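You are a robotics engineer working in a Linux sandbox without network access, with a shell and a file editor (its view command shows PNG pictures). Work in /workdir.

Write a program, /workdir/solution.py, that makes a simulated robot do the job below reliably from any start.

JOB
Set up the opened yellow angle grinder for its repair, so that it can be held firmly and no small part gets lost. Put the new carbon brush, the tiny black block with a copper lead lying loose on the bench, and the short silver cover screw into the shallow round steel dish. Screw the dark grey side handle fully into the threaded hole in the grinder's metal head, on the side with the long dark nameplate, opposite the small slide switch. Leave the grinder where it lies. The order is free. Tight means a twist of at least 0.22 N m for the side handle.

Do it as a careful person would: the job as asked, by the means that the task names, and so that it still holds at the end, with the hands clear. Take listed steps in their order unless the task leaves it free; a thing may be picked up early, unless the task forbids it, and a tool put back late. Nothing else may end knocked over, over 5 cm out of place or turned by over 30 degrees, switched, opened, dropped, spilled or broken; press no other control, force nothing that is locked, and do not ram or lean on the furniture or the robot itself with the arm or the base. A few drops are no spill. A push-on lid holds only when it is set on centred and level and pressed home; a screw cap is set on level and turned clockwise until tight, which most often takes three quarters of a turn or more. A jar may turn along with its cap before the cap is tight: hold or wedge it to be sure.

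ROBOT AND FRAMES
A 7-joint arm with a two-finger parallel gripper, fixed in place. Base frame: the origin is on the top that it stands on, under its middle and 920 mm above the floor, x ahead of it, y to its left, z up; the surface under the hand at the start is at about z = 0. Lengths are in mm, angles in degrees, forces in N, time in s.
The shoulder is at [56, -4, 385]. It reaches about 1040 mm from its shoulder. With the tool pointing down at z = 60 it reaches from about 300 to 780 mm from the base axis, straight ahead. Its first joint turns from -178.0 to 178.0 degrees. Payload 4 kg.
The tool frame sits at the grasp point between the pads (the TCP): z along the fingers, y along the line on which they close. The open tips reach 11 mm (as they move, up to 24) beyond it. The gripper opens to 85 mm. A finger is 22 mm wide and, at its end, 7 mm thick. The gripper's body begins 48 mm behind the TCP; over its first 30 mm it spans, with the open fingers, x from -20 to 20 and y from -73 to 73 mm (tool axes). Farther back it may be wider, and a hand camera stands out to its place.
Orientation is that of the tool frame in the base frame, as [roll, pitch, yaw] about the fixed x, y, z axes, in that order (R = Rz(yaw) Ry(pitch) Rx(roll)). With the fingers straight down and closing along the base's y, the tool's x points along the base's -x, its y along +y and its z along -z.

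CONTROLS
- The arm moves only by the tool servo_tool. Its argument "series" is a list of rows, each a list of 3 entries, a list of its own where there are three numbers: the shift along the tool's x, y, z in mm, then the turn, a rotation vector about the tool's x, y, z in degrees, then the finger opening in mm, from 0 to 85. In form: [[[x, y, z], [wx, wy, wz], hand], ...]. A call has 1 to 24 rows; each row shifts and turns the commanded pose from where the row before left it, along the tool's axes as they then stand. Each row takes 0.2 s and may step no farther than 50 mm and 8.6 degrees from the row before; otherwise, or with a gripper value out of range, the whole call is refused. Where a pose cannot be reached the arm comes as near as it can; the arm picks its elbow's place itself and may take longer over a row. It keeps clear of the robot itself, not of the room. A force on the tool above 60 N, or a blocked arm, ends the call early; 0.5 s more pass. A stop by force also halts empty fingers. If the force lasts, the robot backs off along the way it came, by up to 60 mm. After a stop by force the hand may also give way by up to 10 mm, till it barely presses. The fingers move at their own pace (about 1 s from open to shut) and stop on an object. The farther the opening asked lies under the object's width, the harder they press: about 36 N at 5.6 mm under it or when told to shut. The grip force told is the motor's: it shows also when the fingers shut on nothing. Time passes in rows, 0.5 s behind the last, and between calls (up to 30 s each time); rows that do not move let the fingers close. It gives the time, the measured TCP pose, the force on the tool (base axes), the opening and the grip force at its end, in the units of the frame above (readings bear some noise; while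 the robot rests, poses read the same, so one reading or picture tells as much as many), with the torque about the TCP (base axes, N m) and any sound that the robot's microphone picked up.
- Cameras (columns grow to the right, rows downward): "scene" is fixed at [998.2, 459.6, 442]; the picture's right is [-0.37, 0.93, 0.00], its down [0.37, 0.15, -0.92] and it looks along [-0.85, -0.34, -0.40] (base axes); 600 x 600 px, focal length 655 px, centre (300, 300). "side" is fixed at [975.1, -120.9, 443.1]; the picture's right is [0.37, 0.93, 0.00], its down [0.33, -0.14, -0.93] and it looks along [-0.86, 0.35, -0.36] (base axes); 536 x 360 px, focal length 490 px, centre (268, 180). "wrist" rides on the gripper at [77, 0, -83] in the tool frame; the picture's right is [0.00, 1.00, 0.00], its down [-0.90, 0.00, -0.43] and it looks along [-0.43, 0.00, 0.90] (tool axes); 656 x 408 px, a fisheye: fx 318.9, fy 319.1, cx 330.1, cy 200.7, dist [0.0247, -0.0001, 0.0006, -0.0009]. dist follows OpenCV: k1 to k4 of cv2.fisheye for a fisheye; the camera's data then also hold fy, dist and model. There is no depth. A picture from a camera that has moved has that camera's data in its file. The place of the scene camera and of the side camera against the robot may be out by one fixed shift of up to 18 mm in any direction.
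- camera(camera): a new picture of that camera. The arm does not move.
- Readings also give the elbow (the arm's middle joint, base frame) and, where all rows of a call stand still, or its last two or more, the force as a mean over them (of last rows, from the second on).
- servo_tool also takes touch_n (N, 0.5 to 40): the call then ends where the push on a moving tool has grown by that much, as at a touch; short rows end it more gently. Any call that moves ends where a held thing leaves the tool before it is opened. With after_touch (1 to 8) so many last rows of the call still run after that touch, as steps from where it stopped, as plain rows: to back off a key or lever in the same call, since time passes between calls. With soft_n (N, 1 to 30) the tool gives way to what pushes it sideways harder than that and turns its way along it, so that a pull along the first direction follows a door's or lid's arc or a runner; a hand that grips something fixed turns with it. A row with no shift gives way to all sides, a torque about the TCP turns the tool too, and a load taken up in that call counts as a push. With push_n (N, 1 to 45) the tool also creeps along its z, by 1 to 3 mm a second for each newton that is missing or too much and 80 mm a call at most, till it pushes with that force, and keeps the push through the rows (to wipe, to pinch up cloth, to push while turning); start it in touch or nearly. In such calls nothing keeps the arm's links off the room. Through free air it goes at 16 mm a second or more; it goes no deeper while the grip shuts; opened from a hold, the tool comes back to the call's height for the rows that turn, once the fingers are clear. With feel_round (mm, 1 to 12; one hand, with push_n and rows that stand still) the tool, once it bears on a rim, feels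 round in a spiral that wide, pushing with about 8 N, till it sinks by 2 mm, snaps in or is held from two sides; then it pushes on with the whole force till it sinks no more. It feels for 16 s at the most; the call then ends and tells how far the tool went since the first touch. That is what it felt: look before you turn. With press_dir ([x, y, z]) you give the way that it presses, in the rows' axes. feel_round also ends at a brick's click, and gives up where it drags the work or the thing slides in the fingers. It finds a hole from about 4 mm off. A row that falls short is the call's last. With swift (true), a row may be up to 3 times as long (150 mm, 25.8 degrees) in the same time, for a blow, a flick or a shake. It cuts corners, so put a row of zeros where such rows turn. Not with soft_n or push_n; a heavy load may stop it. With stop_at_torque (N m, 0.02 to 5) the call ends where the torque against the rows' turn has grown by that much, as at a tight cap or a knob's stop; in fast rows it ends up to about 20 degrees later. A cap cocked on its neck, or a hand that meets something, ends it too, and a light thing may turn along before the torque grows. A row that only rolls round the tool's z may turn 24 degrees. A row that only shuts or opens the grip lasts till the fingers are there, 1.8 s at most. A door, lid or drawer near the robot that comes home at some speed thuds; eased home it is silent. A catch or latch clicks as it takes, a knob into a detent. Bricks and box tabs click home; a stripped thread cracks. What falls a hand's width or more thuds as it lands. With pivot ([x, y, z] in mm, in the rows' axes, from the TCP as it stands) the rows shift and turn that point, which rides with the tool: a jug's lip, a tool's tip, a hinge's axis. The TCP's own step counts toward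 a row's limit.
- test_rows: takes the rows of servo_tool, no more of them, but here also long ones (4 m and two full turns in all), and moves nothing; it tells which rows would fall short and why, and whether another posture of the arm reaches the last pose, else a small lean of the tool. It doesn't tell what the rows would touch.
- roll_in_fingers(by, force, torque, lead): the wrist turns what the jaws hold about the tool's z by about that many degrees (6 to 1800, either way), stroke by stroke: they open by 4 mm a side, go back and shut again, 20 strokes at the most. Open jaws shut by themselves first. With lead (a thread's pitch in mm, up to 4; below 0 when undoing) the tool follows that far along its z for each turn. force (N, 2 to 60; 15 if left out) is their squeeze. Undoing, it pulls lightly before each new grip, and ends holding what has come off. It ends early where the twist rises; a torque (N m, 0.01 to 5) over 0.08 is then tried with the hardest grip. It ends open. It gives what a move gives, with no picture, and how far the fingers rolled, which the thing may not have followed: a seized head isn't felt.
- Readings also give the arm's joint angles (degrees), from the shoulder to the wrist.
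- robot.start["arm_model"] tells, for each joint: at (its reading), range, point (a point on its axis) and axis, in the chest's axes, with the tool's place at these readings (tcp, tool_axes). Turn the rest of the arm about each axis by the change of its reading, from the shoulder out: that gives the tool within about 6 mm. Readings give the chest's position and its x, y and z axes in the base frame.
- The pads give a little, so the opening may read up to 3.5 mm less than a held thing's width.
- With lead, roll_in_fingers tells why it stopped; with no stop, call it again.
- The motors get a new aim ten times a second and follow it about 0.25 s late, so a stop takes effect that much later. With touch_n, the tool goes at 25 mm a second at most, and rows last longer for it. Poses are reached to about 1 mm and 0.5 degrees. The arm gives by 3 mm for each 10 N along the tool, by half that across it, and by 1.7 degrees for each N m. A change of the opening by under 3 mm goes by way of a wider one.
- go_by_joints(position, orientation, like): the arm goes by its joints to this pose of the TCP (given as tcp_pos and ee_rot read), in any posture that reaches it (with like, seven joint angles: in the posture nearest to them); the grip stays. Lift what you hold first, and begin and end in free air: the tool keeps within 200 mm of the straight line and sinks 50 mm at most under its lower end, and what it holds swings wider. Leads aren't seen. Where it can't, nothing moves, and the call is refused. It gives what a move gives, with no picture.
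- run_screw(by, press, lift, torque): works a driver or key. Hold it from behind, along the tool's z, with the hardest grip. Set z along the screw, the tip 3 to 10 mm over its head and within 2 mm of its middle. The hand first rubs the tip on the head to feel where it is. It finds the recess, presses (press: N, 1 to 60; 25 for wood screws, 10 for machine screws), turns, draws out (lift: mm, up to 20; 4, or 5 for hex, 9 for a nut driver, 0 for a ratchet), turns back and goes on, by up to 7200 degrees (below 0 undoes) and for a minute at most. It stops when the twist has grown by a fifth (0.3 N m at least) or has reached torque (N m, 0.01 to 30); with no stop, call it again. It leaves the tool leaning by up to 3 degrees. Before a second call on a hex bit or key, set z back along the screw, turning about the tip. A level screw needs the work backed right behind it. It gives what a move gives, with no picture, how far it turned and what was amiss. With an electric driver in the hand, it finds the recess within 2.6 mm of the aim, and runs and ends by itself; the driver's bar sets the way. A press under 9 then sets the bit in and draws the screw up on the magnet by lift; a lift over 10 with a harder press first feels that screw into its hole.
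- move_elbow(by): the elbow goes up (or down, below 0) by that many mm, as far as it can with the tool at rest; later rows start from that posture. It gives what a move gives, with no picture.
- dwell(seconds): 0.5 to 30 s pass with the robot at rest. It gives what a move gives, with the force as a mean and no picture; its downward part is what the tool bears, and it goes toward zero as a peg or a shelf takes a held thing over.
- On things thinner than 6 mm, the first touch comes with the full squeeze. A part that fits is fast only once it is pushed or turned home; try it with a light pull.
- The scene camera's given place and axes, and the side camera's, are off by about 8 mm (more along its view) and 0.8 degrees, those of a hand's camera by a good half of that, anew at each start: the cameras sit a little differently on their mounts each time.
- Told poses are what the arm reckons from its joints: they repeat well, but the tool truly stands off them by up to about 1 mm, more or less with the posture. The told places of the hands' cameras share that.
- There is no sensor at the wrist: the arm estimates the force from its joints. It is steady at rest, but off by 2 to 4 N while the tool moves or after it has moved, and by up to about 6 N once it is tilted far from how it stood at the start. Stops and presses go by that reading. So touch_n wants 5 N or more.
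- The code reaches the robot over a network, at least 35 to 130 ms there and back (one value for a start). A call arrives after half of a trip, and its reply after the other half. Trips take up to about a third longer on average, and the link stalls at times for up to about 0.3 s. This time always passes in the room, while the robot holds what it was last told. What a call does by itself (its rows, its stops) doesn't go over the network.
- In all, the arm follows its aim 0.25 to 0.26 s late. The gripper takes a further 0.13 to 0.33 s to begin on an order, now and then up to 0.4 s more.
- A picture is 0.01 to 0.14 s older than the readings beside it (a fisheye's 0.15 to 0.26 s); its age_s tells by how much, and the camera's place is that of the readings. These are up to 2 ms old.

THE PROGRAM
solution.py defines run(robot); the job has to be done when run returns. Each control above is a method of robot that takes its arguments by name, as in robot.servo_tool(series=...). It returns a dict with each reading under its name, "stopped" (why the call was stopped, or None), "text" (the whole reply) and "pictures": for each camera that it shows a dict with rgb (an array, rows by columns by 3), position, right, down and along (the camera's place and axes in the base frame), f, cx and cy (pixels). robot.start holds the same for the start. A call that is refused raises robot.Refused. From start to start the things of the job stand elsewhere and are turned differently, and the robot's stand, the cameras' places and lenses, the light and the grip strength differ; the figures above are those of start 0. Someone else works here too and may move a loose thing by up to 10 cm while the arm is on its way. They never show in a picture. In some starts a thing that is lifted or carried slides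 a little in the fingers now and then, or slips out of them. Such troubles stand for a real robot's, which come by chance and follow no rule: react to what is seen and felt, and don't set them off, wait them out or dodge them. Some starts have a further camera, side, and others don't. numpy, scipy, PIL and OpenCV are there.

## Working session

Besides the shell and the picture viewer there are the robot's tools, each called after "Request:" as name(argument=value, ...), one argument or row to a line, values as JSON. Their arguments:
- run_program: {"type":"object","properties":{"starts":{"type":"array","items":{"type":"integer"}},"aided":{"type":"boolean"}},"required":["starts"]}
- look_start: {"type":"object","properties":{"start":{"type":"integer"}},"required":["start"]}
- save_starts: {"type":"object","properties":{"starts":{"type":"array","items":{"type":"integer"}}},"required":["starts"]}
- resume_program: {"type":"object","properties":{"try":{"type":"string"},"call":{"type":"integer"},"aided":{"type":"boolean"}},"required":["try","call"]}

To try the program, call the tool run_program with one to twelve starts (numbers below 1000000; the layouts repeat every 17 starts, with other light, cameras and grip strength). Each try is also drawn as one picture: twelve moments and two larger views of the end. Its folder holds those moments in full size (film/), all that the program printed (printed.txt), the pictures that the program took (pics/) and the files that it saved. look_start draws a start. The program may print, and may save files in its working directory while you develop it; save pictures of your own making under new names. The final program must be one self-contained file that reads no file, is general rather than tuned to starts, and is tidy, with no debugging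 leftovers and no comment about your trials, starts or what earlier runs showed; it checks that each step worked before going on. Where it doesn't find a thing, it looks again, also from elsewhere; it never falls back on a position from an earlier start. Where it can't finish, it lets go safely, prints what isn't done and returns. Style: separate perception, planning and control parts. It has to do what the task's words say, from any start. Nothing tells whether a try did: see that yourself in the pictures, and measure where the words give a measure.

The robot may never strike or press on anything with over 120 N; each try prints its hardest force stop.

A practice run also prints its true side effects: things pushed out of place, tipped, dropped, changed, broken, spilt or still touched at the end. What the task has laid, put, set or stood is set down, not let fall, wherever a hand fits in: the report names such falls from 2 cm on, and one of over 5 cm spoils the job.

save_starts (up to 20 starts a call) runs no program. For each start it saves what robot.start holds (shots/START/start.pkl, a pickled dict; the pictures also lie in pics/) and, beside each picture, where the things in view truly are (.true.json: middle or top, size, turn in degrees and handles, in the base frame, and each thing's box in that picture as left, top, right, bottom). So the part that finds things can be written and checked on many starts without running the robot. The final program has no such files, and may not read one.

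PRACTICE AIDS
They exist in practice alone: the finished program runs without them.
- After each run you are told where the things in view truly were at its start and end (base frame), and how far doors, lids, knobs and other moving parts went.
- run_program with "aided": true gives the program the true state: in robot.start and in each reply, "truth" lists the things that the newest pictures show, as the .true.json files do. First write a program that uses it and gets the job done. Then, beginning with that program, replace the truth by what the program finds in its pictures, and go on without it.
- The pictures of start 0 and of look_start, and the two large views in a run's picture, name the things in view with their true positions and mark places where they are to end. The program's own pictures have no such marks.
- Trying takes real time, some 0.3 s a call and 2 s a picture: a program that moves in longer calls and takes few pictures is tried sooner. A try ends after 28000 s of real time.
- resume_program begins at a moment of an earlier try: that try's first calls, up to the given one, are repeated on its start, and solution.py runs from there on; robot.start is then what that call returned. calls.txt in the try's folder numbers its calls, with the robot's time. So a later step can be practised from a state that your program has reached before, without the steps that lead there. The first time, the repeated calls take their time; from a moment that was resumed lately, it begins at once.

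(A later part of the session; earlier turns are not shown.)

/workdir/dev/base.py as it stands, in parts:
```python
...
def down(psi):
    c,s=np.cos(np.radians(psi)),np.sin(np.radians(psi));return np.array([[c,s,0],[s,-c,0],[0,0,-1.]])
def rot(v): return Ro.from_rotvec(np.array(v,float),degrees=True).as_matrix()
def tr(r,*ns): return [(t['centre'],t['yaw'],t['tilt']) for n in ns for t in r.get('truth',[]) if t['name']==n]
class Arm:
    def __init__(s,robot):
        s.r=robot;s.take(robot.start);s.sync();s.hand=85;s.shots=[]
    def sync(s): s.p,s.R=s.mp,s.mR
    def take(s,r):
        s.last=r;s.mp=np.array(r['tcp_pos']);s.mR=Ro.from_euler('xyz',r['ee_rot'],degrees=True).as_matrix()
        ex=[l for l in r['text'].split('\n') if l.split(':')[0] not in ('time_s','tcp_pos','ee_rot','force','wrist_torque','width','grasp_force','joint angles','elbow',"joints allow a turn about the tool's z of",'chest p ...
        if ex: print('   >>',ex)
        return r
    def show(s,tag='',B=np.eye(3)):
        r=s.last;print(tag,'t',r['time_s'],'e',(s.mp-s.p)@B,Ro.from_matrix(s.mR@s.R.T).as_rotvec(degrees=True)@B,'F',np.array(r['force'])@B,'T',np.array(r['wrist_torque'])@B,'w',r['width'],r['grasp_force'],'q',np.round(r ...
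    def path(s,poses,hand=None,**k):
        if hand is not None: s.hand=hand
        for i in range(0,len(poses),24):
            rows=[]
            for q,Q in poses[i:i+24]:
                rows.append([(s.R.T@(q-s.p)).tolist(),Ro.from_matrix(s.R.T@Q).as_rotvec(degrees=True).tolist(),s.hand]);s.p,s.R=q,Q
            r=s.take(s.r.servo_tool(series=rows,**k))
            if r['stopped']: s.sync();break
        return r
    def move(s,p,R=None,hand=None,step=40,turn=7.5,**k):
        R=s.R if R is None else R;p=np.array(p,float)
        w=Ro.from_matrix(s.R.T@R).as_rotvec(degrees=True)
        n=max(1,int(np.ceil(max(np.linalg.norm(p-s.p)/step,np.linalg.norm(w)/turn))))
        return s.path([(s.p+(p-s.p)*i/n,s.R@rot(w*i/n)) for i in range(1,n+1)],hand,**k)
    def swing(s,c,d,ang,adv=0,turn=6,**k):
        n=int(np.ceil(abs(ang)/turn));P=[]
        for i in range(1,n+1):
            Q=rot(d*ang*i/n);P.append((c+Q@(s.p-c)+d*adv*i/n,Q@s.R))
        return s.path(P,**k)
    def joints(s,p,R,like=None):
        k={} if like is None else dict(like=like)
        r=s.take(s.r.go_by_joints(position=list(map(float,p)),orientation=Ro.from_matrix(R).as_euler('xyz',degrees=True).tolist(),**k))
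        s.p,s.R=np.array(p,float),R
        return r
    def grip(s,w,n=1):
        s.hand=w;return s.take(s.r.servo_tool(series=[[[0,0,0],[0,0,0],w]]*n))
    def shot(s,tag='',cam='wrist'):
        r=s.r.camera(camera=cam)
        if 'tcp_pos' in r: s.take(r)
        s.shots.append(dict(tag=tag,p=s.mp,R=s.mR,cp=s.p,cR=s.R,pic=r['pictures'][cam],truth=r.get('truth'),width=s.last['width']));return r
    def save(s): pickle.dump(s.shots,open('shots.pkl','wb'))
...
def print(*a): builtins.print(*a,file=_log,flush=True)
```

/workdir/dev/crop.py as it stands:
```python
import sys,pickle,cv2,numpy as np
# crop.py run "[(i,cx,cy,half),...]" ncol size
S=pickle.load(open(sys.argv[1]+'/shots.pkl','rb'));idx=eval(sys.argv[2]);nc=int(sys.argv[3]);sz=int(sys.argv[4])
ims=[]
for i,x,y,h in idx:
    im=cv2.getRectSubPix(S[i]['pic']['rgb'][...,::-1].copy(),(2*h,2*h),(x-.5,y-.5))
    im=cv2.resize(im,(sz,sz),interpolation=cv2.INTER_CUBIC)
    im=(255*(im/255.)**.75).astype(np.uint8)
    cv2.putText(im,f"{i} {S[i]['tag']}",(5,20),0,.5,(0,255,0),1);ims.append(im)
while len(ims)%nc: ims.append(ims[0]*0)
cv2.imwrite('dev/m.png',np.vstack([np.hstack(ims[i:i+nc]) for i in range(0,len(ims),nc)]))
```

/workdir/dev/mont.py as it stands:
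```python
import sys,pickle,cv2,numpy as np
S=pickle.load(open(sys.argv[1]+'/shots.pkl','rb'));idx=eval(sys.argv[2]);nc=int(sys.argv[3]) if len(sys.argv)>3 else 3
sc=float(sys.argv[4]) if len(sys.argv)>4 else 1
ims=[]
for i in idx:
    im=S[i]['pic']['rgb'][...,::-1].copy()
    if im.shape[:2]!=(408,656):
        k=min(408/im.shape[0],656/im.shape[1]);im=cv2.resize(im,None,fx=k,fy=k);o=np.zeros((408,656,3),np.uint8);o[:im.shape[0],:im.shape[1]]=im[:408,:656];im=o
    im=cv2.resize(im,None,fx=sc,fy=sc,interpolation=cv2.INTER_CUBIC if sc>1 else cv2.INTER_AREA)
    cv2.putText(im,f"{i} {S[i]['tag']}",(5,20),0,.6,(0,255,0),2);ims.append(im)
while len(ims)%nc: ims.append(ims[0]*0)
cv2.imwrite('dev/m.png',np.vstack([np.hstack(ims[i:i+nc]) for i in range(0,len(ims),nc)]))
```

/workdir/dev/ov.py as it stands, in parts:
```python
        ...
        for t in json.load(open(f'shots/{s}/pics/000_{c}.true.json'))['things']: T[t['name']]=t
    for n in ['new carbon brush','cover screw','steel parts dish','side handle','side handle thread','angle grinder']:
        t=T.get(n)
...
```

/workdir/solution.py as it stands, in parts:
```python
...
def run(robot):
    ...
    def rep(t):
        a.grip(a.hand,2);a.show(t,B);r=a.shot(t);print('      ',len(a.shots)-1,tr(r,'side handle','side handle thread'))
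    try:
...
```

```bash
cd /workdir; R=$(ls -d runs/* | tail -1); cut -c1-175 $R/log.txt; tail -1 $R/calls.txt; python3 dev/crop.py $R "[(i,342,120,70) for i in (0,1,3,5,-4,-3,-2,-1)]" 4 300
```

```text
   >> ['taken']
free0 t 77.3 e [-0.28  0.35 -0.3 ] [0.1  0.2  0.22] F [-0.85  1.41  0.6 ] T [-0.25 -0.12 -0.1 ] w 48.4 0.1 q [-40  68 -50  91  48  56 110] 
       0 [([513.0, -60.0, 57.0], 44.0, 91), ([476.0, -22.0, 58.0], 45.0, 91)]
stroke 0 [-0.3  -0.12 -0.12 -0.42 -0.25 -0.07  0.09] [ 0.16  0.12  0.1  -0.12  0.34  0.06]
free1 t 92.1 e [-0.86  0.21  0.2 ] [ 0.2  -0.1   0.24] F [ 0.49  1.63 -1.9 ] T [-0.21  0.04 -0.19] w 48.4 0.0 q [-39  67 -49  91  47  56 110] 
       1 [([513.0, -60.0, 57.0], 46.0, 91), ([476.0, -22.0, 58.0], 45.0, 91)]
stroke 1 [-0.16 -0.33 -0.35 -0.02  0.11  0.01  0.1 ] [-0.05 -0.18  0.29 -0.02  0.15  0.17]
free2 t 106.7 e [-0.95  0.42  1.1 ] [ 0.2  -0.2   0.24] F [-0.07  0.92 -0.5 ] T [-0.21  0.05 -0.11] w 48.4 0.1 q [-39  67 -49  91  47  56 111] 
       2 [([513.0, -59.0, 57.0], -136.0, 91), ([476.0, -22.0, 58.0], 45.0, 91)]
stroke 2 [-0.49 -0.47 -0.08 -0.16 -0.21 -0.19 -0.3 ] [-0.24 -0.19  0.   -0.19 -0.12 -0.36]
free3 t 121.2 e [-1.18  0.35  1.7 ] [-0.1   0.2   0.08] F [-0.92  1.2   0.3 ] T [-0.25 -0.06 -0.02] w 48.4 0.0 q [-39  66 -48  92  46  55 111] 
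       3 [([512.0, -59.0, 57.0], -135.0, 91), ([475.0, -22.0, 58.0], 45.0, 91)]
stroke 3 [-0.18 -0.2  -0.33 -0.18 -0.23 -0.33 -0.26] [-0.08 -0.28  0.   -0.19 -0.11 -0.08]
free4 t 136.3 e [-1.9   0.78  3.1 ] [-0.2  -0.1  -0.04] F [ 0.49 -0.64 -1.  ] T [0.1  0.08 0.08] w 48.4 0.0 q [-38  65 -46  91  44  54 113] 
       4 [([512.0, -59.0, 57.0], 44.0, 91), ([476.0, -22.0, 58.0], 45.0, 91)]
stroke 4 [-0.37 -0.28 -0.37 -0.35 -0.43 -0.18 -0.19] [-0.14 -0.2  -0.1  -0.3  -0.24 -0.16]
free5 t 151.4 e [-1.64  0.49  3.2 ] [-0.2   0.3  -0.04] F [0.71 1.41 0.7 ] T [-0.19  0.01 -0.13] w 48.4 0.1 q [-37  64 -44  92  42  52 114] 
       5 [([512.0, -59.0, 57.0], 46.0, 91), ([476.0, -23.0, 58.0], 45.0, 91)]
stroke 5 [-0.42 -0.18 -0.4  -0.27  0.   -0.1  -0.26] [-0.26 -0.   -0.39 -0.22 -0.42 -0.5 ]
free6 t 166.7 e [-2.22  0.64  3.7 ] [-0.2   0.3   0.26] F [ 1.77  0.07 -1.5 ] T [ 0.04  0.23 -0.21] w 48.4 0.0 q [-36  64 -43  92  40  52 115] 
       6 [([512.0, -59.0, 57.0], -136.0, 91), ([476.0, -23.0, 58.0], 45.0, 91)]
stroke 6 [-0.33 -0.37 -0.23 -0.18 -0.3  -0.23 -0.12] [-0.48 -0.49 -0.39 -0.21 -0.42 -0.27]
free7 t 181.9 e [-2.16  0.42  4.6 ] [-0.29  0.1   0.24] F [ 0.92  1.63 -0.3 ] T [-0.28  0.2  -0.19] w 48.4 0.1 q [-36  63 -42  92  39  51 116] 
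       7 [([512.0, -59.0, 57.0], -134.0, 91), ([476.0, -23.0, 58.0], 45.0, 91)]
stroke 7 [-0.12 -0.38 -0.43 -0.35 -0.07  0.14 -0.16] [-0.58 -0.38 -0.49 -0.41 -0.42 -0.35]
free8 t 197.1 e [-2.96  0.49  5.7 ] [-0.2   0.   -0.04] F [ 1.41  0.99 -1.4 ] T [-0.18  0.18 -0.13] w 48.4 0.0 q [-36  62 -40  91  37  51 117] 
       8 [([511.0, -59.0, 57.0], 44.0, 91), ([475.0, -23.0, 58.0], 45.0, 91)]
stroke 8 [ 0.11  0.17 -0.06 -0.05 -0.05 -0.27 -0.12] [-0.58 -0.29 -0.2  -0.51 -0.54 -0.48]
free9 t 212.7 e [-2.98 -0.07  5.8 ] [-0.39 -0.1  -0.18] F [ 1.27 -0.85  0.1 ] T [ 0.06  0.17 -0.09] w 48.4 0.1 q [-35  62 -40  92  36  50 118] 
       9 [([511.0, -59.0, 57.0], 46.0, 91), ([475.0, -24.0, 58.0], 45.0, 91)]
stroke 9 [-0.18 -0.16 -0.13  0.04 -0.27 -0.16  0.  ] [-0.29 -0.58 -0.29 -0.31 -0.64 -0.77]
free10 t 227.8 e [-3.28  0.78  7.3 ] [-0.59  0.1  -0.22] F [ 0.85 -1.27 -0.9 ] T [ 0.15  0.12 -0.21] w 48.4 0.0 q [-35  62 -39  92  36  50 119] 
       10 [([511.0, -60.0, 57.0], -136.0, 91), ([475.0, -24.0, 58.0], 45.0, 91)]
stroke 10 [-0.41 -0.49 -0.27 -0.4  -0.23 -0.35 -0.69] [-0.6  -0.58 -0.59 -0.9  -1.22 -1.93]
free11 t 242.8 e [-3.58  0.78  7.9 ] [-0.59  0.1  -0.02] F [ 0.49 -1.63 -1.2 ] T [0.22 0.18 0.11] w 48.4 0.0 q [-35  61 -38  92  35  50 119] 
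       11 [([511.0, -59.0, 57.0], -134.0, 91), ([475.0, -24.0, 58.0], 45.0, 91)]
stroke 11 [-0.48 -1.09] [-1.45]
tight t 248.4 e [-3.34  0.55  5.03] [-1.37  1.12  0.72] F [-0.    5.23 -4.8 ] T [-1.05  0.35  0.22] w 32.0 35.8 q [-62  71 -52 105  37  28 140] 
       12 [([513.0, -56.0, 59.0], -133.0, 89), ([476.0, -22.0, 59.0], 47.0, 89)]
open t 250.8 e [-3.27  0.48  8.13] [-0.68  0.3   0.22] F [-0.49  2.05 -1.1 ] T [-0.41 -0.06 -0.06] w 48.4 0.0 q [-61  71 -52 104  36  29 139] 
       13 [([514.0, -57.0, 57.0], -132.0, 91), ([477.0, -23.0, 58.0], 48.0, 91)]
215 250.9 s camera
```

View /workdir/dev/m.png

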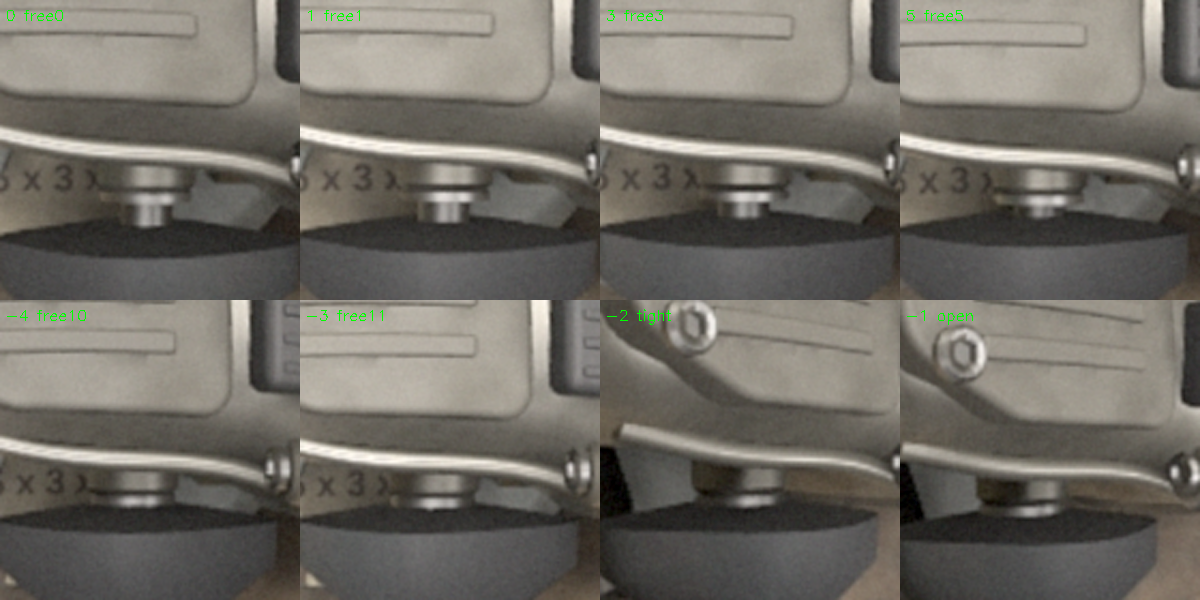

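```bash
cd /workdir
python3 - <<'E'
import json,glob
T={}
for f in glob.glob('shots/[0-9]/pics/*.true.json'):
    for t in json.load(open(f))['things']: T[t['name']]=t
for n,t in T.items(): print(n,t.get('centre'),t.get('size'))
s=open('dev/base.py').read()
s=s.replace("rows.append([(s.R.T@(q-s.p)).tolist(),Ro.from_matrix(s.R.T@Q).as_rotvec(degrees=True).tolist(),s.hand]);s.p,s.R=q,Q",
"v=np.round(s.R.T@(q-s.p),1);w=np.round(Ro.from_matrix(s.R.T@Q).as_rotvec(degrees=True),1);rows.append([v.tolist(),w.tolist(),s.hand]);s.p,s.R=s.p+s.R@v,s.R@rot(w)")
s=s.replace("    def swing(",'''    def travel(s,p,R,hand=None,step=40,turn=7.5,still=1):
        p=np.array(p,float);wrap=lambda a:(a+180)%360-180
        yaw=lambda R:np.degrees(np.arctan2(R[1,1],R[0,1]))+90
        dpsi=az(p)+wrap(yaw(R)-az(p))-az(s.p)-wrap(yaw(s.R)-az(s.p))
        w=Ro.from_matrix((rot([0,0,dpsi])@s.R).T@R).as_rotvec(degrees=True)
        n=max(1,int(np.ceil(max(np.linalg.norm(p-s.p)/step,(abs(dpsi)+np.linalg.norm(w))/turn))))
        P=[(s.p+(p-s.p)*i/n,rot([0,0,dpsi*i/n])@s.R@rot(w*i/n)) for i in range(1,n+1)]
        return s.path(P+P[-1:]*still,hand)
    def swing(''')
s=s.replace("class Arm:","def az(p): return np.degrees(np.arctan2(p[1],p[0]-60))\nclass Arm:")
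s=s.replace("width=s.last['width'])","width=s.last['width'],q=s.last['joint angles'])")
open('dev/base.py','w').write(s)
E
cat > dev/e6.py <<'E'
CAM=np.array([77,0,-83.7])
def hand(psi,lean=0): return down(psi)@rot([0,lean,0])
def run(robot):
    a=Arm(robot);T={}
    def upd(r):
        for t in r.get('truth',[]):
            if 'yaw' in t:
                o=T.get(t['name'])
                if o and np.linalg.norm(np.subtract(o['centre'],t['centre']))>3: print('   MOVED',t['name'],o['centre'],'->',t['centre'],t['yaw'],t['tilt'],'tcp',a.mp,'t',r['time_s'])
                T[t['name']]=t
    def shot(tag): upd(a.shot(tag))
    def C(n): return np.array(T[n]['centre'])
    def cam(o,R,tag):
        a.travel(np.array(o)-R@CAM,R);shot(tag)
        if np.linalg.norm(a.mp-a.p)>2: a.show('OFF '+tag)
    upd(robot.start);Z=np.array([0,0,1.])
    try:
        for i,z in enumerate((-25,20,65)):
            p=np.array([60+430*np.cos(np.radians(z)),430*np.sin(np.radians(z)),310])
            if i==0: a.joints(p,hand(z,25),[z,10,0,105,0,40,0]);a.grip(85)
            else: a.travel(p,hand(z,25))
            shot('survey')
        a.show('survey')
        c=np.array([400,270,0.])
        for psi,lean,h,off in ((130,0,230,90),(40,25,240,0),(-50,0,230,90),(-50,40,260,-60),(40,-5,320,150)):
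            cam(c+Z*h+down(psi)[:,0]*off,hand(psi,lean),'calib')
        D=C('steel parts dish');cam([*(D[:2]+down(az(D))[:2,0]*60),260],hand(az(D),10),'dish')
        for k,(n,psi) in enumerate((('new carbon brush',-45),('cover screw',-45))):
            for attempt in range(3):
                c=C(n);cam([c[0],c[1],240],hand(az(c),25),'mid '+n)
                for j in range(3):
                    c=C(n);psi=az(c)+(T[n]['yaw']+90-az(c)+90)%180-90
                    a.travel([c[0],c[1],125],hand(psi));a.travel([c[0],c[1],50],hand(psi),26);shot('hover '+n)
                    if np.linalg.norm(C(n)-c)<3: break
                a.travel([c[0],c[1],30],hand(psi),step=10);shot('low '+n);a.show('low')
                a.move([c[0],c[1],19],step=1.2,touch_n=5);a.show('touch');print(a.mp)
                a.move(a.p+Z*1.5);a.show('up');print(a.mp)
                a.grip(0);a.show('grip');print(a.mp);shot('grip '+n)
                a.travel([c[0],c[1],100],a.R,step=20);a.show('lift');shot('lift '+n)
                D=C('steel parts dish');R=hand(az(D));spot=lambda D:D*[1,1,0]+R[:,0]*12+R[:,1]*(20 if k else -20)
                a.travel(spot(D)+Z*100,R,step=30);a.show('over');shot('overdish '+n)
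                if a.last['width']<1.5: continue
                D=C('steel parts dish');a.travel(spot(D)+Z*100,R);a.travel(spot(D)+Z*36,R,step=20)
                a.move(spot(D)+Z*20,step=1.5,touch_n=5);a.show('set');print(a.mp)
                a.move(a.p+Z*1.5);a.grip(20);a.travel(spot(D)+Z*100,R,step=20);a.grip(85);shot('placed '+n);a.travel(spot(D)+Z*140,R)
                break
        G=C('angle grinder');cam([G[0]-20,G[1]-20,290],hand(-45,25),'grinder')
        u=np.array([.7071,-.7071,0]);v=np.array([.7071,.7071,0]);H=C('side handle thread')+u*3.5
        cam(H+u*170+Z*170,hand(-45,-10),'face')
        for s in (-40,40): cam(H+u*165+Z*70+v*s,hand(-45,-30),'face')
        a.show('face')
        a.travel(H+u*90+Z*110,hand(-45));a.travel(H+u*90+Z*110,hand(135,20))
        for s in (-35,35): cam(H+u*65+Z*115+v*s,hand(135,35),'slant')
        a.show('slant')
        for s in (35,-35,0): cam(H+u*28+Z*100+v*s,hand(135,12),'graze')
        a.show('graze')
        a.travel(H+u*90+Z*110,hand(135,12))
        n='side handle';c=C(n);cam([c[0],c[1],260],hand(-45,25),'mid '+n)
        for j in range(3):
            c=C(n);psi=-45+(T[n]['yaw']+90+45+90)%180-90;g=c-down(psi)[:,0]*6
            a.travel(g+Z*110,hand(psi,12),60);a.travel(g+Z*60,a.R);shot('hover '+n)
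            if np.linalg.norm(C(n)-c)<3: break
        a.travel(g+Z*5,a.R,46,step=15);shot('low '+n);a.show('low');a.grip(0);a.show('grip');shot('grip '+n)
        a.travel(g+Z*70,a.R,step=20);a.show('lift');shot('held')
        a.travel(g+Z*120,hand(135,12),step=20);a.show('turned');shot('held')
        if a.last['width']<20: return
        a.travel(H+u*80+Z*90,a.R,step=25);a.travel(H+u*80+Z*5,a.R,step=20);a.show('front');shot('front')
        a.travel(H+u*70+Z*5,a.R,step=5);shot('front')
    finally: a.save()
E
cat dev/base.py dev/e6.py > solution.py
```

```text
new carbon brush [544.0, 309.0, 3.0] [14.0, 6.0, 17.0]
steel parts dish [192.0, 375.0, 21.0] [150.0, 146.0, 42.0]
cover screw [513.0, 237.0, 3.0] [7.0, 7.0, 16.0]
side handle thread [475.0, -21.0, 58.0] [14.0, 14.0, 7.0]
pin spanner [406.0, 361.0, 5.0] [166.0, 40.0, 9.0]
brush box flap [336.0, 194.0, 16.0] None
carbon brush box [336.0, 194.0, 8.0] [50.0, 30.0, 15.0]
grinder plug [579.0, 423.0, 14.0] [37.0, 27.0, 63.0]
side handle [340.0, 98.0, 21.0] [42.0, 42.0, 118.0]
grinder switch [505.0, 102.0, 43.0] None
upper brush spring [571.0, 123.0, 53.0] None
flat screwdriver [230.0, 147.0, 10.0] [207.0, 27.0, 24.0]
worn carbon brush [577.0, 126.0, 45.0] [14.0, 6.0, 15.0]
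diagonal pliers [658.0, 338.0, 9.0] [154.0, 47.0, 18.0]
angle grinder [521.0, 70.0, 39.0] [76.0, 66.0, 279.0]
spindle lock button [476.0, 9.0, 82.0] None
disc guard [454.0, 15.0, 20.0] None
guard clamp lever [439.0, -44.0, 35.0] None
worn grinding disc [440.0, -13.0, 18.0] [115.0, 115.0, 3.0]
tape lock slider [294.0, -60.0, 18.0] None
solder spool [353.0, -129.0, 18.0] [56.0, 62.0, 36.0]
tape hook [282.0, -67.0, 17.0] None
soldering gun [146.0, -226.0, 16.0] [238.0, 154.0, 46.0]
diagonal pliers handle [685.0, 324.0, 9.0] None
cross-head screwdriver [703.0, 234.0, 8.0] [207.0, 27.0, 24.0]
spare switch [258.0, 39.0, 7.0] [54.0, 18.0, 14.0]
spare switch rocker [267.0, 32.0, 7.0] None
tape measure [271.0, -33.0, 17.0] [68.0, 66.0, 34.0]
solder offcut [279.0, -117.0, 1.0] [22.0, 32.0, 2.0]
```

Request:
run_program(
  starts=[12,14],
  aided=true,
)

```text
start 12: the program crashed; ended at 54 s after 32 calls; force stops 0; side effects: brush new is still touched; picture: runs/009_start12/film.png
truly, at the start (base frame, mm): new carbon brush middle [544.0, 309.0, 3.0], turned 45.0 degrees; steel parts dish middle [124.0, 268.0, 21.0], turned -154.0 degrees; cover screw middle [513.0, 237.0, 3.0], turned 45.0 degrees; side handle thread middle [475.0, -21.0, 58.0], turned 45.0 degrees; spindle lock button middle [476.0, 9.0, 82.0], slid to -0.0 (shut 0.0, open 4.0); angle grinder middle [521.0, 70.0, 39.0], turned 135.0 degrees; guard clamp lever middle [439.0, -44.0, 35.0], turned to -0.0 degrees (shut 0.0, open 70.0); grinder switch middle [505.0, 102.0, 43.0], slid to -0.0 (shut 0.0, open 12.0); disc guard middle [454.0, 15.0, 20.0], turned to -0.0 degrees (shut -40.0, open 40.0); grinder spindle middle [441.0, -12.0, 20.0], turned to 0.0 degrees (shut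 0.0, open 360.0); worn grinding disc middle [440.0, -13.0, 18.0], turned 45.0 degrees; upper brush spring middle [571.0, 123.0, 53.0], turned to 0.0 degrees (shut 0.0, open 80.0); worn carbon brush middle [577.0, 126.0, 45.0], turned 45.0 degrees; side handle middle [340.0, 98.0, 21.0], turned 45.0 degrees; solder spool middle [353.0, -129.0, 18.0], turned 45.0 degrees; tape lock slider middle [294.0, -60.0, 18.0], slid to 0.0 (shut 0.0, open 6.0)
truly, at the end (base frame, mm): new carbon brush middle [545.0, 309.0, 78.0], turned 43.0 degrees; steel parts dish middle [124.0, 268.0, 21.0], turned -154.0 degrees; cover screw middle [513.0, 237.0, 3.0], turned 45.0 degrees; side handle thread middle [475.0, -21.0, 58.0], turned 45.0 degrees; grinder plug middle [579.0, 423.0, 14.0], turned 65.0 degrees; diagonal pliers middle [658.0, 338.0, 9.0], turned 35.0 degrees; diagonal pliers handle middle [685.0, 323.0, 9.0], turned to 0.0 degrees (shut 0.0, open 32.0); pin spanner middle [406.0, 361.0, 5.0], turned 51.0 degrees; upper brush spring middle [571.0, 123.0, 53.0], turned to 0.0 degrees (shut 0.0, open 80.0); worn carbon brush middle [577.0, 126.0, 45.0], turned 45.0 degrees; cross-head screwdriver middle [703.0, 234.0, 8.0], turned 69.0 degrees; grinder switch middle [505.0, 102.0, 43.0], slid to -0.0 (shut 0.0, open 12.0); combination pliers handle middle [646.0, 508.0, 9.0], turned to 0.0 degrees (shut 0.0, open 32.0); brush box flap middle [336.0, 194.0, 16.0], turned to -0.0 degrees (shut 0.0, open 130.0); carbon brush box middle [336.0, 194.0, 8.0], turned 59.0 degrees; angle grinder middle [521.0, 70.0, 39.0], turned 135.0 degrees
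truly, parts that move: spindle lock button slides from 0 (shut) to 4 (open) mm: -0 at the start, -0 to -0 on the way, -0 at the end; guard clamp lever turns from 0 (shut) to 70 (open) degrees: -0 at the start, -0 to -0 on the way, -0 at the end; grinder switch slides from 0 (shut) to 12 (open) mm: -0 at the start, -0 to -0 on the way, -0 at the end; disc guard turns from -40 (shut) to 40 (open) degrees: -0 at the start, -0 to -0 on the way, -0 at the end; grinder spindle turns from 0 (shut) to 360 (open) degrees: 0 at the start, 0 to 0 on the way, 0 at the end; upper brush spring turns from 0 (shut) to 80 (open) degrees: 0 at the start, 0 to 0 on the way, 0 at the end; tape lock slider slides from 0 (shut) to 6 (open) mm: 0 at the start, 0 to 0 on the way, 0 at the end; tape hook slides from 0 (shut) to 48 (open) mm: -0 at the start, -0 to -0 on the way, -0 at the end
Traceback (most recent call last):
  File "solution.py", line 101, in run
    a.travel([c[0],c[1],100],a.R,step=20);a.show('lift');shot('lift '+n)
                                                         ~~~~^^^^^^^^^^^
  File "solution.py", line 73, in shot
    def shot(tag): upd(a.shot(tag))
                   ~~~^^^^^^^^^^^^^
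  File "solution.py", line 71, in upd
    if o and np.linalg.norm(np.subtract(o['centre'],t['centre']))>3: print('   MOVED',t['name'],o['centre'],'->',t['centre'],t['yaw'],t['tilt'],'tcp',a.mp,'t',r['time_s'])
                                                                                                                                                               ~^^^^^^^^^^
KeyError: 'time_s'

start 14: the program crashed; ended at 49 s after 32 calls; force stops 0; side effects: brush new is still touched; picture: runs/009_start14/film.png
truly, at the start (base frame, mm): new carbon brush middle [580.0, 344.0, 3.0], turned 45.0 degrees; steel parts dish middle [331.0, 502.0, 21.0], turned 174.0 degrees; cover screw middle [548.0, 272.0, 3.0], turned 45.0 degrees; spindle lock button middle [512.0, 44.0, 82.0], slid to -0.0 (shut 0.0, open 4.0); guard clamp lever middle [474.0, -8.0, 35.0], turned to -0.0 degrees (shut 0.0, open 70.0); angle grinder middle [556.0, 105.0, 39.0], turned 135.0 degrees; worn grinding disc middle [476.0, 23.0, 18.0], turned 45.0 degrees; disc guard middle [489.0, 50.0, 20.0], turned to -0.0 degrees (shut -40.0, open 40.0); solder spool middle [389.0, -94.0, 18.0], turned 45.0 degrees; grinder switch middle [540.0, 138.0, 43.0], slid to -0.0 (shut 0.0, open 12.0); tape lock slider middle [330.0, -25.0, 18.0], slid to 0.0 (shut 0.0, open 6.0); tape hook middle [317.0, -32.0, 17.0], slid to -0.0 (shut 0.0, open 48.0); tape measure middle [307.0, 3.0, 17.0], turned 48.0 degrees; solder offcut middle [315.0, -82.0, 1.0], turned 45.0 degrees; side handle middle [376.0, 133.0, 21.0], turned 45.0 degrees; spare switch rocker middle [302.0, 68.0, 7.0], turned to -10.0 degrees (shut -10.0, open 10.0)
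truly, at the end (base frame, mm): new carbon brush middle [579.0, 344.0, 78.0], turned 43.0 degrees; steel parts dish middle [331.0, 502.0, 21.0], turned 174.0 degrees; cover screw middle [548.0, 272.0, 3.0], turned 45.0 degrees; grinder plug middle [614.0, 458.0, 14.0], turned 65.0 degrees; diagonal pliers middle [693.0, 373.0, 9.0], turned 35.0 degrees; diagonal pliers handle middle [721.0, 359.0, 9.0], turned to 0.0 degrees (shut 0.0, open 32.0); pin spanner middle [441.0, 397.0, 5.0], turned 51.0 degrees; upper brush spring middle [606.0, 158.0, 53.0], turned to 0.0 degrees (shut 0.0, open 80.0); worn carbon brush middle [612.0, 162.0, 45.0], turned 45.0 degrees; cross-head screwdriver middle [738.0, 270.0, 8.0], turned 69.0 degrees; grinder switch middle [540.0, 138.0, 43.0], slid to -0.0 (shut 0.0, open 12.0); combination pliers handle middle [681.0, 543.0, 9.0], turned to 0.0 degrees (shut 0.0, open 32.0); brush box flap middle [371.0, 230.0, 16.0], turned to -0.0 degrees (shut 0.0, open 130.0); carbon brush box middle [371.0, 230.0, 8.0], turned 59.0 degrees; angle grinder middle [556.0, 105.0, 39.0], turned 135.0 degrees; combination pliers middle [690.0, 574.0, 9.0], turned -47.0 degrees
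truly, parts that move: spindle lock button slides from 0 (shut) to 4 (open) mm: -0 at the start, -0 to -0 on the way, -0 at the end; guard clamp lever turns from 0 (shut) to 70 (open) degrees: -0 at the start, -0 to -0 on the way, -0 at the end; disc guard turns from -40 (shut) to 40 (open) degrees: -0 at the start, -0 to -0 on the way, -0 at the end; grinder switch slides from 0 (shut) to 12 (open) mm: -0 at the start, -0 to -0 on the way, -0 at the end; tape lock slider slides from 0 (shut) to 6 (open) mm: 0 at the start, 0 to 0 on the way, 0 at the end; tape hook slides from 0 (shut) to 48 (open) mm: -0 at the start, -0 to -0 on the way, -0 at the end; spare switch rocker turns from -10 (shut) to 10 (open) degrees: -10 at the start, -10 to -10 on the way, -10 at the end; soldering gun trigger slides from 0 (shut) to 6 (open) mm: -0 at the start, -0 to -0 on the way, -0 at the end
Traceback (most recent call last):
  File "solution.py", line 101, in run
    a.travel([c[0],c[1],100],a.R,step=20);a.show('lift');shot('lift '+n)
                                                         ~~~~^^^^^^^^^^^
  File "solution.py", line 73, in shot
    def shot(tag): upd(a.shot(tag))
                   ~~~^^^^^^^^^^^^^
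  File "solution.py", line 71, in upd
    if o and np.linalg.norm(np.subtract(o['centre'],t['centre']))>3: print('   MOVED',t['name'],o['centre'],'->',t['centre'],t['yaw'],t['tilt'],'tcp',a.mp,'t',r['time_s'])
                                                                                                                                                               ~^^^^^^^^^^
KeyError: 'time_s'
```

```bash
cd /workdir; for R in $(ls -d runs/* | tail -2); do echo $R; sed -E 's/\] \[[^]]*\] F/] F/; s/ T \[[^]]*\]//' $R/log.txt | grep -v "'taken'" | cut -c1-190; done
```

```text
runs/009_start12
survey t 14.5 e [-0.43 -0.06 -0.21] F [1.3 1.1 1.6] w 85.2 0.1 q [ 25  14 -47 122  28  26 -27] 
low t 47.1 e [-0.4   0.11 -0.26] F [1.5 0.4 2.2] w 26.4 0.1 q [  15   68  -34   77   44   48 -107] 
   >> ["stopped in row 10: the force on the tool changed by as much as was asked; the commanded pose now lies on the row's line, as far along as the tool got"]
touch t 49.8 e [0. 0. 0.] F [0.  0.1 0.9] w 26.4 0.6 q [  15   69  -34   77   44   48 -107] stopped in row 10: the force on the tool changed by as much as was asked; the commanded pose now l
[543.5 308.9  23.7]
up t 50.5 e [-0.1   0.31 -0.5 ] F [0.3 0.1 0.9] w 26.4 0.1 q [  15   68  -34   77   44   48 -107] 
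[543.4 309.2  24.7]
grip t 51.9 e [-0.1   0.31 -0.5 ] F [0.4 0.3 0.8] w 14.4 32.2 q [  15   68  -34   77   44   48 -107] 
[543.4 309.2  24.7]
lift t 53.5 e [ 0.58 -0.34  0.1 ] F [ 1.  -0.4  0.4] w 14.4 31.9 q [  14   62  -37   77   40   55 -105] 
runs/009_start14
survey t 13.6 e [-0.23 -0.56  0.19] F [ 0.9 -0.3  1.4] w 85.2 0.0 q [ 27  13 -45 122  27  26 -26] 
low t 42.8 e [-0.48 -0.14 -0.14] F [0.  0.6 2.4] w 25.6 0.0 q [ 43  68  21  65 -25  51 -63] 
   >> ["stopped in row 10: the force on the tool changed by as much as was asked; the commanded pose now lies on the row's line, as far along as the tool got"]
touch t 45.4 e [0. 0. 0.] F [ 0.5 -0.4  1.9] w 25.6 0.0 q [ 43  69  21  65 -25  50 -63] stopped in row 10: the force on the tool changed by as much as was asked; the commanded pose now lies 
[580.4 344.2  23.9]
up t 46.1 e [-0.3 -0.2 -0.6] F [0.6 0.  0.2] w 25.6 0.0 q [ 43  69  21  65 -25  51 -63] 
[580.1 344.   24.8]
grip t 47.5 e [-0.4 -0.2 -0.6] F [0.7 0.1 0.9] w 14.4 20.6 q [ 43  69  21  65 -25  50 -63] 
[580.  344.   24.8]
lift t 49.1 e [-0.8  -0.63  0.1 ] F [-0.1  0.3  1.3] w 14.4 20.4 q [ 44  62  22  66 -23  57 -64] 
```

```bash
cd /workdir; sed -i "s/'t',r\['time_s'\])$/'t',a.last['time_s'])/" dev/e6.py; sed -i "s/if ex: print('   >>',ex)/if ex and 'as much as was asked' not in ex[0] or len(ex)>1: print('   >>',ex)/; s/r\['stopped'\] or '')/(r['stopped'] or '')[:20])/" dev/base.py; cat dev/base.py dev/e6.py > solution.py; grep -c "a.last\['time_s'\]" solution.py
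```

```text
1
```

Request:
run_program(
  starts=[12,14,4,8],
  aided=true,
)

```text
start 12: the program ran to its end; ended at 142 s after 103 calls; force stops 1, the hardest at 84 N; side effects: none; picture: runs/010_start12/film.png
truly, at the start (base frame, mm): new carbon brush middle [544.0, 309.0, 3.0], turned 45.0 degrees; steel parts dish middle [124.0, 268.0, 21.0], turned -154.0 degrees; cover screw middle [513.0, 237.0, 3.0], turned 45.0 degrees; side handle thread middle [475.0, -21.0, 58.0], turned 45.0 degrees; spindle lock button middle [476.0, 9.0, 82.0], slid to -0.0 (shut 0.0, open 4.0); angle grinder middle [521.0, 70.0, 39.0], turned 135.0 degrees; guard clamp lever middle [439.0, -44.0, 35.0], turned to -0.0 degrees (shut 0.0, open 70.0); grinder switch middle [505.0, 102.0, 43.0], slid to -0.0 (shut 0.0, open 12.0); disc guard middle [454.0, 15.0, 20.0], turned to -0.0 degrees (shut -40.0, open 40.0); grinder spindle middle [441.0, -12.0, 20.0], turned to 0.0 degrees (shut 0.0, open 360.0); worn grinding disc middle [440.0, -13.0, 18.0], turned 45.0 degrees; upper brush spring middle [571.0, 123.0, 53.0], turned to 0.0 degrees (shut 0.0, open 80.0); worn carbon brush middle [577.0, 126.0, 45.0], turned 45.0 degrees; side handle middle [340.0, 98.0, 21.0], turned 45.0 degrees; solder spool middle [353.0, -129.0, 18.0], turned 45.0 degrees; tape lock slider middle [294.0, -60.0, 18.0], slid to 0.0 (shut 0.0, open 6.0)
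truly, at the end (base frame, mm): new carbon brush middle [107.0, 287.0, 17.0], turned 164.0 degrees; steel parts dish middle [124.0, 268.0, 21.0], turned -154.0 degrees; cover screw middle [146.0, 276.0, 17.0], turned 169.0 degrees; side handle thread middle [476.0, -21.0, 58.0], turned 45.0 degrees; side handle middle [340.0, 98.0, 21.0], turned 45.0 degrees; brush box flap middle [336.0, 194.0, 16.0], turned to -0.0 degrees (shut 0.0, open 130.0); spare switch rocker middle [267.0, 32.0, 7.0], turned to -10.0 degrees (shut -10.0, open 10.0); carbon brush box middle [336.0, 194.0, 8.0], turned 59.0 degrees; spare switch middle [258.0, 39.0, 7.0], turned 55.0 degrees; spindle lock button middle [476.0, 9.0, 82.0], slid to -0.0 (shut 0.0, open 4.0); flat screwdriver middle [230.0, 147.0, 10.0], turned -115.0 degrees; disc guard middle [454.0, 15.0, 20.0], turned to 0.0 degrees (shut -40.0, open 40.0); tape measure middle [271.0, -33.0, 17.0], turned 48.0 degrees; grinder switch middle [505.0, 102.0, 43.0], slid to -0.0 (shut 0.0, open 12.0); worn grinding disc middle [440.0, -12.0, 18.0], turned 45.0 degrees; angle grinder middle [521.0, 70.0, 39.0], turned 135.0 degrees
truly, parts that move: spindle lock button slides from 0 (shut) to 4 (open) mm: -0 at the start, -0 to -0 on the way, -0 at the end; guard clamp lever turns from 0 (shut) to 70 (open) degrees: -0 at the start, -0 to -0 on the way, -0 at the end; grinder switch slides from 0 (shut) to 12 (open) mm: -0 at the start, -0 to -0 on the way, -0 at the end; disc guard turns from -40 (shut) to 40 (open) degrees: -0 at the start, -0 to -0 on the way, 0 at the end; grinder spindle turns from 0 (shut) to 360 (open) degrees: 0 at the start, -0.1 to 0 on the way, -0.1 at the end; upper brush spring turns from 0 (shut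) to 80 (open) degrees: 0 at the start, 0 to 0 on the way, 0 at the end; tape lock slider slides from 0 (shut) to 6 (open) mm: 0 at the start, 0 to 0 on the way, 0 at the end; tape hook slides from 0 (shut) to 48 (open) mm: -0 at the start, -0 to -0 on the way, -0 at the end

start 14: the program crashed; ended at 96 s after 69 calls; force stops 0; side effects: none; picture: runs/010_start14/film.png
truly, at the start (base frame, mm): new carbon brush middle [580.0, 344.0, 3.0], turned 45.0 degrees; steel parts dish middle [331.0, 502.0, 21.0], turned 174.0 degrees; cover screw middle [548.0, 272.0, 3.0], turned 45.0 degrees; spindle lock button middle [512.0, 44.0, 82.0], slid to -0.0 (shut 0.0, open 4.0); guard clamp lever middle [474.0, -8.0, 35.0], turned to -0.0 degrees (shut 0.0, open 70.0); angle grinder middle [556.0, 105.0, 39.0], turned 135.0 degrees; worn grinding disc middle [476.0, 23.0, 18.0], turned 45.0 degrees; disc guard middle [489.0, 50.0, 20.0], turned to -0.0 degrees (shut -40.0, open 40.0); solder spool middle [389.0, -94.0, 18.0], turned 45.0 degrees; grinder switch middle [540.0, 138.0, 43.0], slid to -0.0 (shut 0.0, open 12.0); tape lock slider middle [330.0, -25.0, 18.0], slid to 0.0 (shut 0.0, open 6.0); tape hook middle [317.0, -32.0, 17.0], slid to -0.0 (shut 0.0, open 48.0); tape measure middle [307.0, 3.0, 17.0], turned 48.0 degrees; solder offcut middle [315.0, -82.0, 1.0], turned 45.0 degrees; side handle middle [376.0, 133.0, 21.0], turned 45.0 degrees; spare switch rocker middle [302.0, 68.0, 7.0], turned to -10.0 degrees (shut -10.0, open 10.0)
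truly, at the end (base frame, mm): new carbon brush middle [319.0, 522.0, 17.0], turned 149.0 degrees; steel parts dish middle [331.0, 502.0, 21.0], turned 174.0 degrees; spindle lock button middle [512.0, 44.0, 82.0], slid to -0.0 (shut 0.0, open 4.0); angle grinder middle [556.0, 105.0, 39.0], turned 135.0 degrees; grinder switch middle [540.0, 138.0, 43.0], slid to -0.0 (shut 0.0, open 12.0); disc guard middle [489.0, 50.0, 20.0], turned to -0.0 degrees (shut -40.0, open 40.0); worn carbon brush middle [612.0, 162.0, 45.0], turned 45.0 degrees; worn grinding disc middle [476.0, 23.0, 18.0], turned 45.0 degrees; side handle middle [376.0, 133.0, 21.0], turned 45.0 degrees; brush box flap middle [371.0, 230.0, 16.0], turned to -0.0 degrees (shut 0.0, open 130.0); carbon brush box middle [371.0, 230.0, 8.0], turned 59.0 degrees; tape lock slider middle [330.0, -25.0, 18.0], slid to 0.0 (shut 0.0, open 6.0); spare switch middle [293.0, 74.0, 7.0], turned 55.0 degrees; tape measure middle [307.0, 3.0, 17.0], turned 48.0 degrees; tape hook middle [317.0, -32.0, 17.0], slid to -0.0 (shut 0.0, open 48.0); solder spool middle [389.0, -94.0, 18.0], turned 45.0 degrees
truly, parts that move: spindle lock button slides from 0 (shut) to 4 (open) mm: -0 at the start, -0 to -0 on the way, -0 at the end; guard clamp lever turns from 0 (shut) to 70 (open) degrees: -0 at the start, -0 to -0 on the way, -0 at the end; disc guard turns from -40 (shut) to 40 (open) degrees: -0 at the start, -0 to -0 on the way, -0 at the end; grinder switch slides from 0 (shut) to 12 (open) mm: -0 at the start, -0 to -0 on the way, -0 at the end; tape lock slider slides from 0 (shut) to 6 (open) mm: 0 at the start, 0 to 0 on the way, 0 at the end; tape hook slides from 0 (shut) to 48 (open) mm: -0 at the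 start, -0 to -0 on the way, -0 at the end; spare switch rocker turns from -10 (shut) to 10 (open) degrees: -10 at the start, -10 to -10 on the way, -10 at the end; soldering gun trigger slides from 0 (shut) to 6 (open) mm: -0 at the start, -0 to -0 on the way, -0 at the end
Traceback (most recent call last):
  File "solution.py", line 110, in run
    u=np.array([.7071,-.7071,0]);v=np.array([.7071,.7071,0]);H=C('side handle thread')+u*3.5
                                                               ~^^^^^^^^^^^^^^^^^^^^^^
  File "solution.py", line 74, in C
    def C(n): return np.array(T[n]['centre'])
                              ~^^^
KeyError: 'side handle thread'

start 4: the program ran to its end; ended at 137 s after 104 calls; force stops 0; side effects: none; picture: runs/010_start4/film.png
truly, at the start (base frame, mm): new carbon brush middle [544.0, 309.0, 3.0], turned 45.0 degrees; steel parts dish middle [268.0, 442.0, 21.0], turned 51.0 degrees; cover screw middle [513.0, 237.0, 3.0], turned 45.0 degrees; side handle thread middle [475.0, -21.0, 58.0], turned 45.0 degrees; spindle lock button middle [476.0, 9.0, 82.0], slid to -0.0 (shut 0.0, open 4.0); guard clamp lever middle [439.0, -44.0, 35.0], turned to -0.0 degrees (shut 0.0, open 70.0); solder spool middle [353.0, -129.0, 18.0], turned 45.0 degrees; worn grinding disc middle [440.0, -13.0, 18.0], turned 45.0 degrees; angle grinder middle [521.0, 70.0, 39.0], turned 135.0 degrees; disc guard middle [454.0, 15.0, 20.0], turned to -0.0 degrees (shut -40.0, open 40.0); grinder switch middle [505.0, 102.0, 43.0], slid to -0.0 (shut 0.0, open 12.0); tape lock slider middle [294.0, -60.0, 18.0], slid to 0.0 (shut 0.0, open 6.0); tape hook middle [282.0, -67.0, 17.0], slid to -0.0 (shut 0.0, open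 48.0); upper brush spring middle [571.0, 123.0, 53.0], turned to 0.0 degrees (shut 0.0, open 80.0); solder offcut middle [279.0, -117.0, 1.0], turned 45.0 degrees; worn carbon brush middle [577.0, 126.0, 45.0], turned 45.0 degrees
truly, at the end (base frame, mm): new carbon brush middle [255.0, 462.0, 17.0], turned 152.0 degrees; steel parts dish middle [268.0, 442.0, 21.0], turned 51.0 degrees; side handle thread middle [471.0, -21.0, 58.0], turned 39.0 degrees; spindle lock button middle [475.0, 9.0, 82.0], slid to -0.0 (shut 0.0, open 4.0); disc guard middle [453.0, 18.0, 20.0], turned to -0.0 degrees (shut -40.0, open 40.0); angle grinder middle [526.0, 64.0, 39.0], turned 129.0 degrees; worn grinding disc middle [437.0, -8.0, 18.0], turned 38.0 degrees; guard clamp lever middle [431.0, -39.0, 35.0], turned to -0.0 degrees (shut 0.0, open 70.0); grinder switch middle [514.0, 98.0, 43.0], slid to -0.0 (shut 0.0, open 12.0); side handle middle [340.0, 98.0, 21.0], turned 45.0 degrees; spare switch rocker middle [267.0, 32.0, 7.0], turned to -10.0 degrees (shut -10.0, open 10.0); brush box flap middle [336.0, 194.0, 16.0], turned to -0.0 degrees (shut 0.0, open 130.0); upper brush spring middle [583.0, 111.0, 53.0], turned to 0.0 degrees (shut 0.0, open 80.0); spare switch middle [258.0, 39.0, 7.0], turned 55.0 degrees; carbon brush box middle [336.0, 194.0, 8.0], turned 59.0 degrees; tape lock slider middle [294.0, -60.0, 18.0], slid to 0.0 (shut 0.0, open 6.0)
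truly, parts that move: spindle lock button slides from 0 (shut) to 4 (open) mm: -0 at the start, -0 to -0 on the way, -0 at the end; guard clamp lever turns from 0 (shut) to 70 (open) degrees: -0 at the start, -0 to -0 on the way, -0 at the end; disc guard turns from -40 (shut) to 40 (open) degrees: -0 at the start, -0 to -0 on the way, -0 at the end; grinder switch slides from 0 (shut) to 12 (open) mm: -0 at the start, -0 to -0 on the way, -0 at the end; tape lock slider slides from 0 (shut) to 6 (open) mm: 0 at the start, 0 to 0 on the way, 0 at the end; tape hook slides from 0 (shut) to 48 (open) mm: -0 at the start, -0 to -0 on the way, -0 at the end; upper brush spring turns from 0 (shut) to 80 (open) degrees: 0 at the start, 0 to 0 on the way, 0 at the end; soldering gun trigger slides from 0 (shut) to 6 (open) mm: -0 at the start, -0 to -0 on the way, -0 at the end

start 8: the program ran to its end; ended at 136 s after 103 calls; force stops 1, the hardest at 76 N; side effects: none; picture: runs/010_start8/film.png
truly, at the start (base frame, mm): new carbon brush middle [544.0, 309.0, 3.0], turned 45.0 degrees; steel parts dish middle [180.0, 363.0, 21.0], turned -95.0 degrees; cover screw middle [513.0, 237.0, 3.0], turned 45.0 degrees; side handle thread middle [475.0, -21.0, 58.0], turned 45.0 degrees; spindle lock button middle [476.0, 9.0, 82.0], slid to -0.0 (shut 0.0, open 4.0); upper brush spring middle [571.0, 123.0, 53.0], turned to 0.0 degrees (shut 0.0, open 80.0); grinder switch middle [505.0, 102.0, 43.0], slid to -0.0 (shut 0.0, open 12.0); angle grinder middle [521.0, 70.0, 39.0], turned 135.0 degrees; worn carbon brush middle [577.0, 126.0, 45.0], turned 45.0 degrees; disc guard middle [454.0, 15.0, 20.0], turned to -0.0 degrees (shut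 -40.0, open 40.0); guard clamp lever middle [439.0, -44.0, 35.0], turned to -0.0 degrees (shut 0.0, open 70.0); worn grinding disc middle [440.0, -13.0, 18.0], turned 45.0 degrees; side handle middle [340.0, 98.0, 21.0], turned 45.0 degrees; brush box flap middle [336.0, 194.0, 16.0], turned to -0.0 degrees (shut 0.0, open 130.0); carbon brush box middle [336.0, 194.0, 8.0], turned 59.0 degrees; tape lock slider middle [294.0, -60.0, 18.0], slid to 0.0 (shut 0.0, open 6.0)
truly, at the end (base frame, mm): new carbon brush middle [165.0, 382.0, 17.0], turned 159.0 degrees; steel parts dish middle [180.0, 363.0, 21.0], turned -95.0 degrees; cover screw middle [203.0, 367.0, 17.0], turned 158.0 degrees; side handle thread middle [478.0, -22.0, 58.0], turned 48.0 degrees; side handle middle [340.0, 98.0, 21.0], turned 45.0 degrees; brush box flap middle [336.0, 194.0, 16.0], turned to -0.0 degrees (shut 0.0, open 130.0); spare switch rocker middle [267.0, 32.0, 7.0], turned to -10.0 degrees (shut -10.0, open 10.0); carbon brush box middle [336.0, 194.0, 8.0], turned 59.0 degrees; spare switch middle [258.0, 39.0, 7.0], turned 55.0 degrees; spindle lock button middle [477.0, 9.0, 82.0], slid to -0.0 (shut 0.0, open 4.0); flat screwdriver middle [230.0, 148.0, 10.0], turned -115.0 degrees; disc guard middle [455.0, 14.0, 20.0], turned to -0.0 degrees (shut -40.0, open 40.0); grinder switch middle [502.0, 103.0, 43.0], slid to -0.0 (shut 0.0, open 12.0); tape measure middle [271.0, -33.0, 17.0], turned 48.0 degrees; angle grinder middle [520.0, 71.0, 39.0], turned 138.0 degrees; worn grinding disc middle [442.0, -15.0, 18.0], turned 48.0 degrees
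truly, parts that move: spindle lock button slides from 0 (shut) to 4 (open) mm: -0 at the start, -0 to -0 on the way, -0 at the end; upper brush spring turns from 0 (shut) to 80 (open) degrees: 0 at the start, 0 to 0 on the way, 0 at the end; grinder switch slides from 0 (shut) to 12 (open) mm: -0 at the start, -0 to -0 on the way, -0 at the end; disc guard turns from -40 (shut) to 40 (open) degrees: -0 at the start, -0 to -0 on the way, -0 at the end; guard clamp lever turns from 0 (shut) to 70 (open) degrees: -0 at the start, -0 to -0 on the way, -0 at the end; brush box flap turns from 0 (shut) to 130 (open) degrees: -0 at the start, -0 to -0 on the way, -0 at the end; tape lock slider slides from 0 (shut) to 6 (open) mm: 0 at the start, 0 to 0 on the way, 0 at the end; tape hook slides from 0 (shut) to 48 (open) mm: -0 at the start, -0 to -0 on the way, -0 at the end
```

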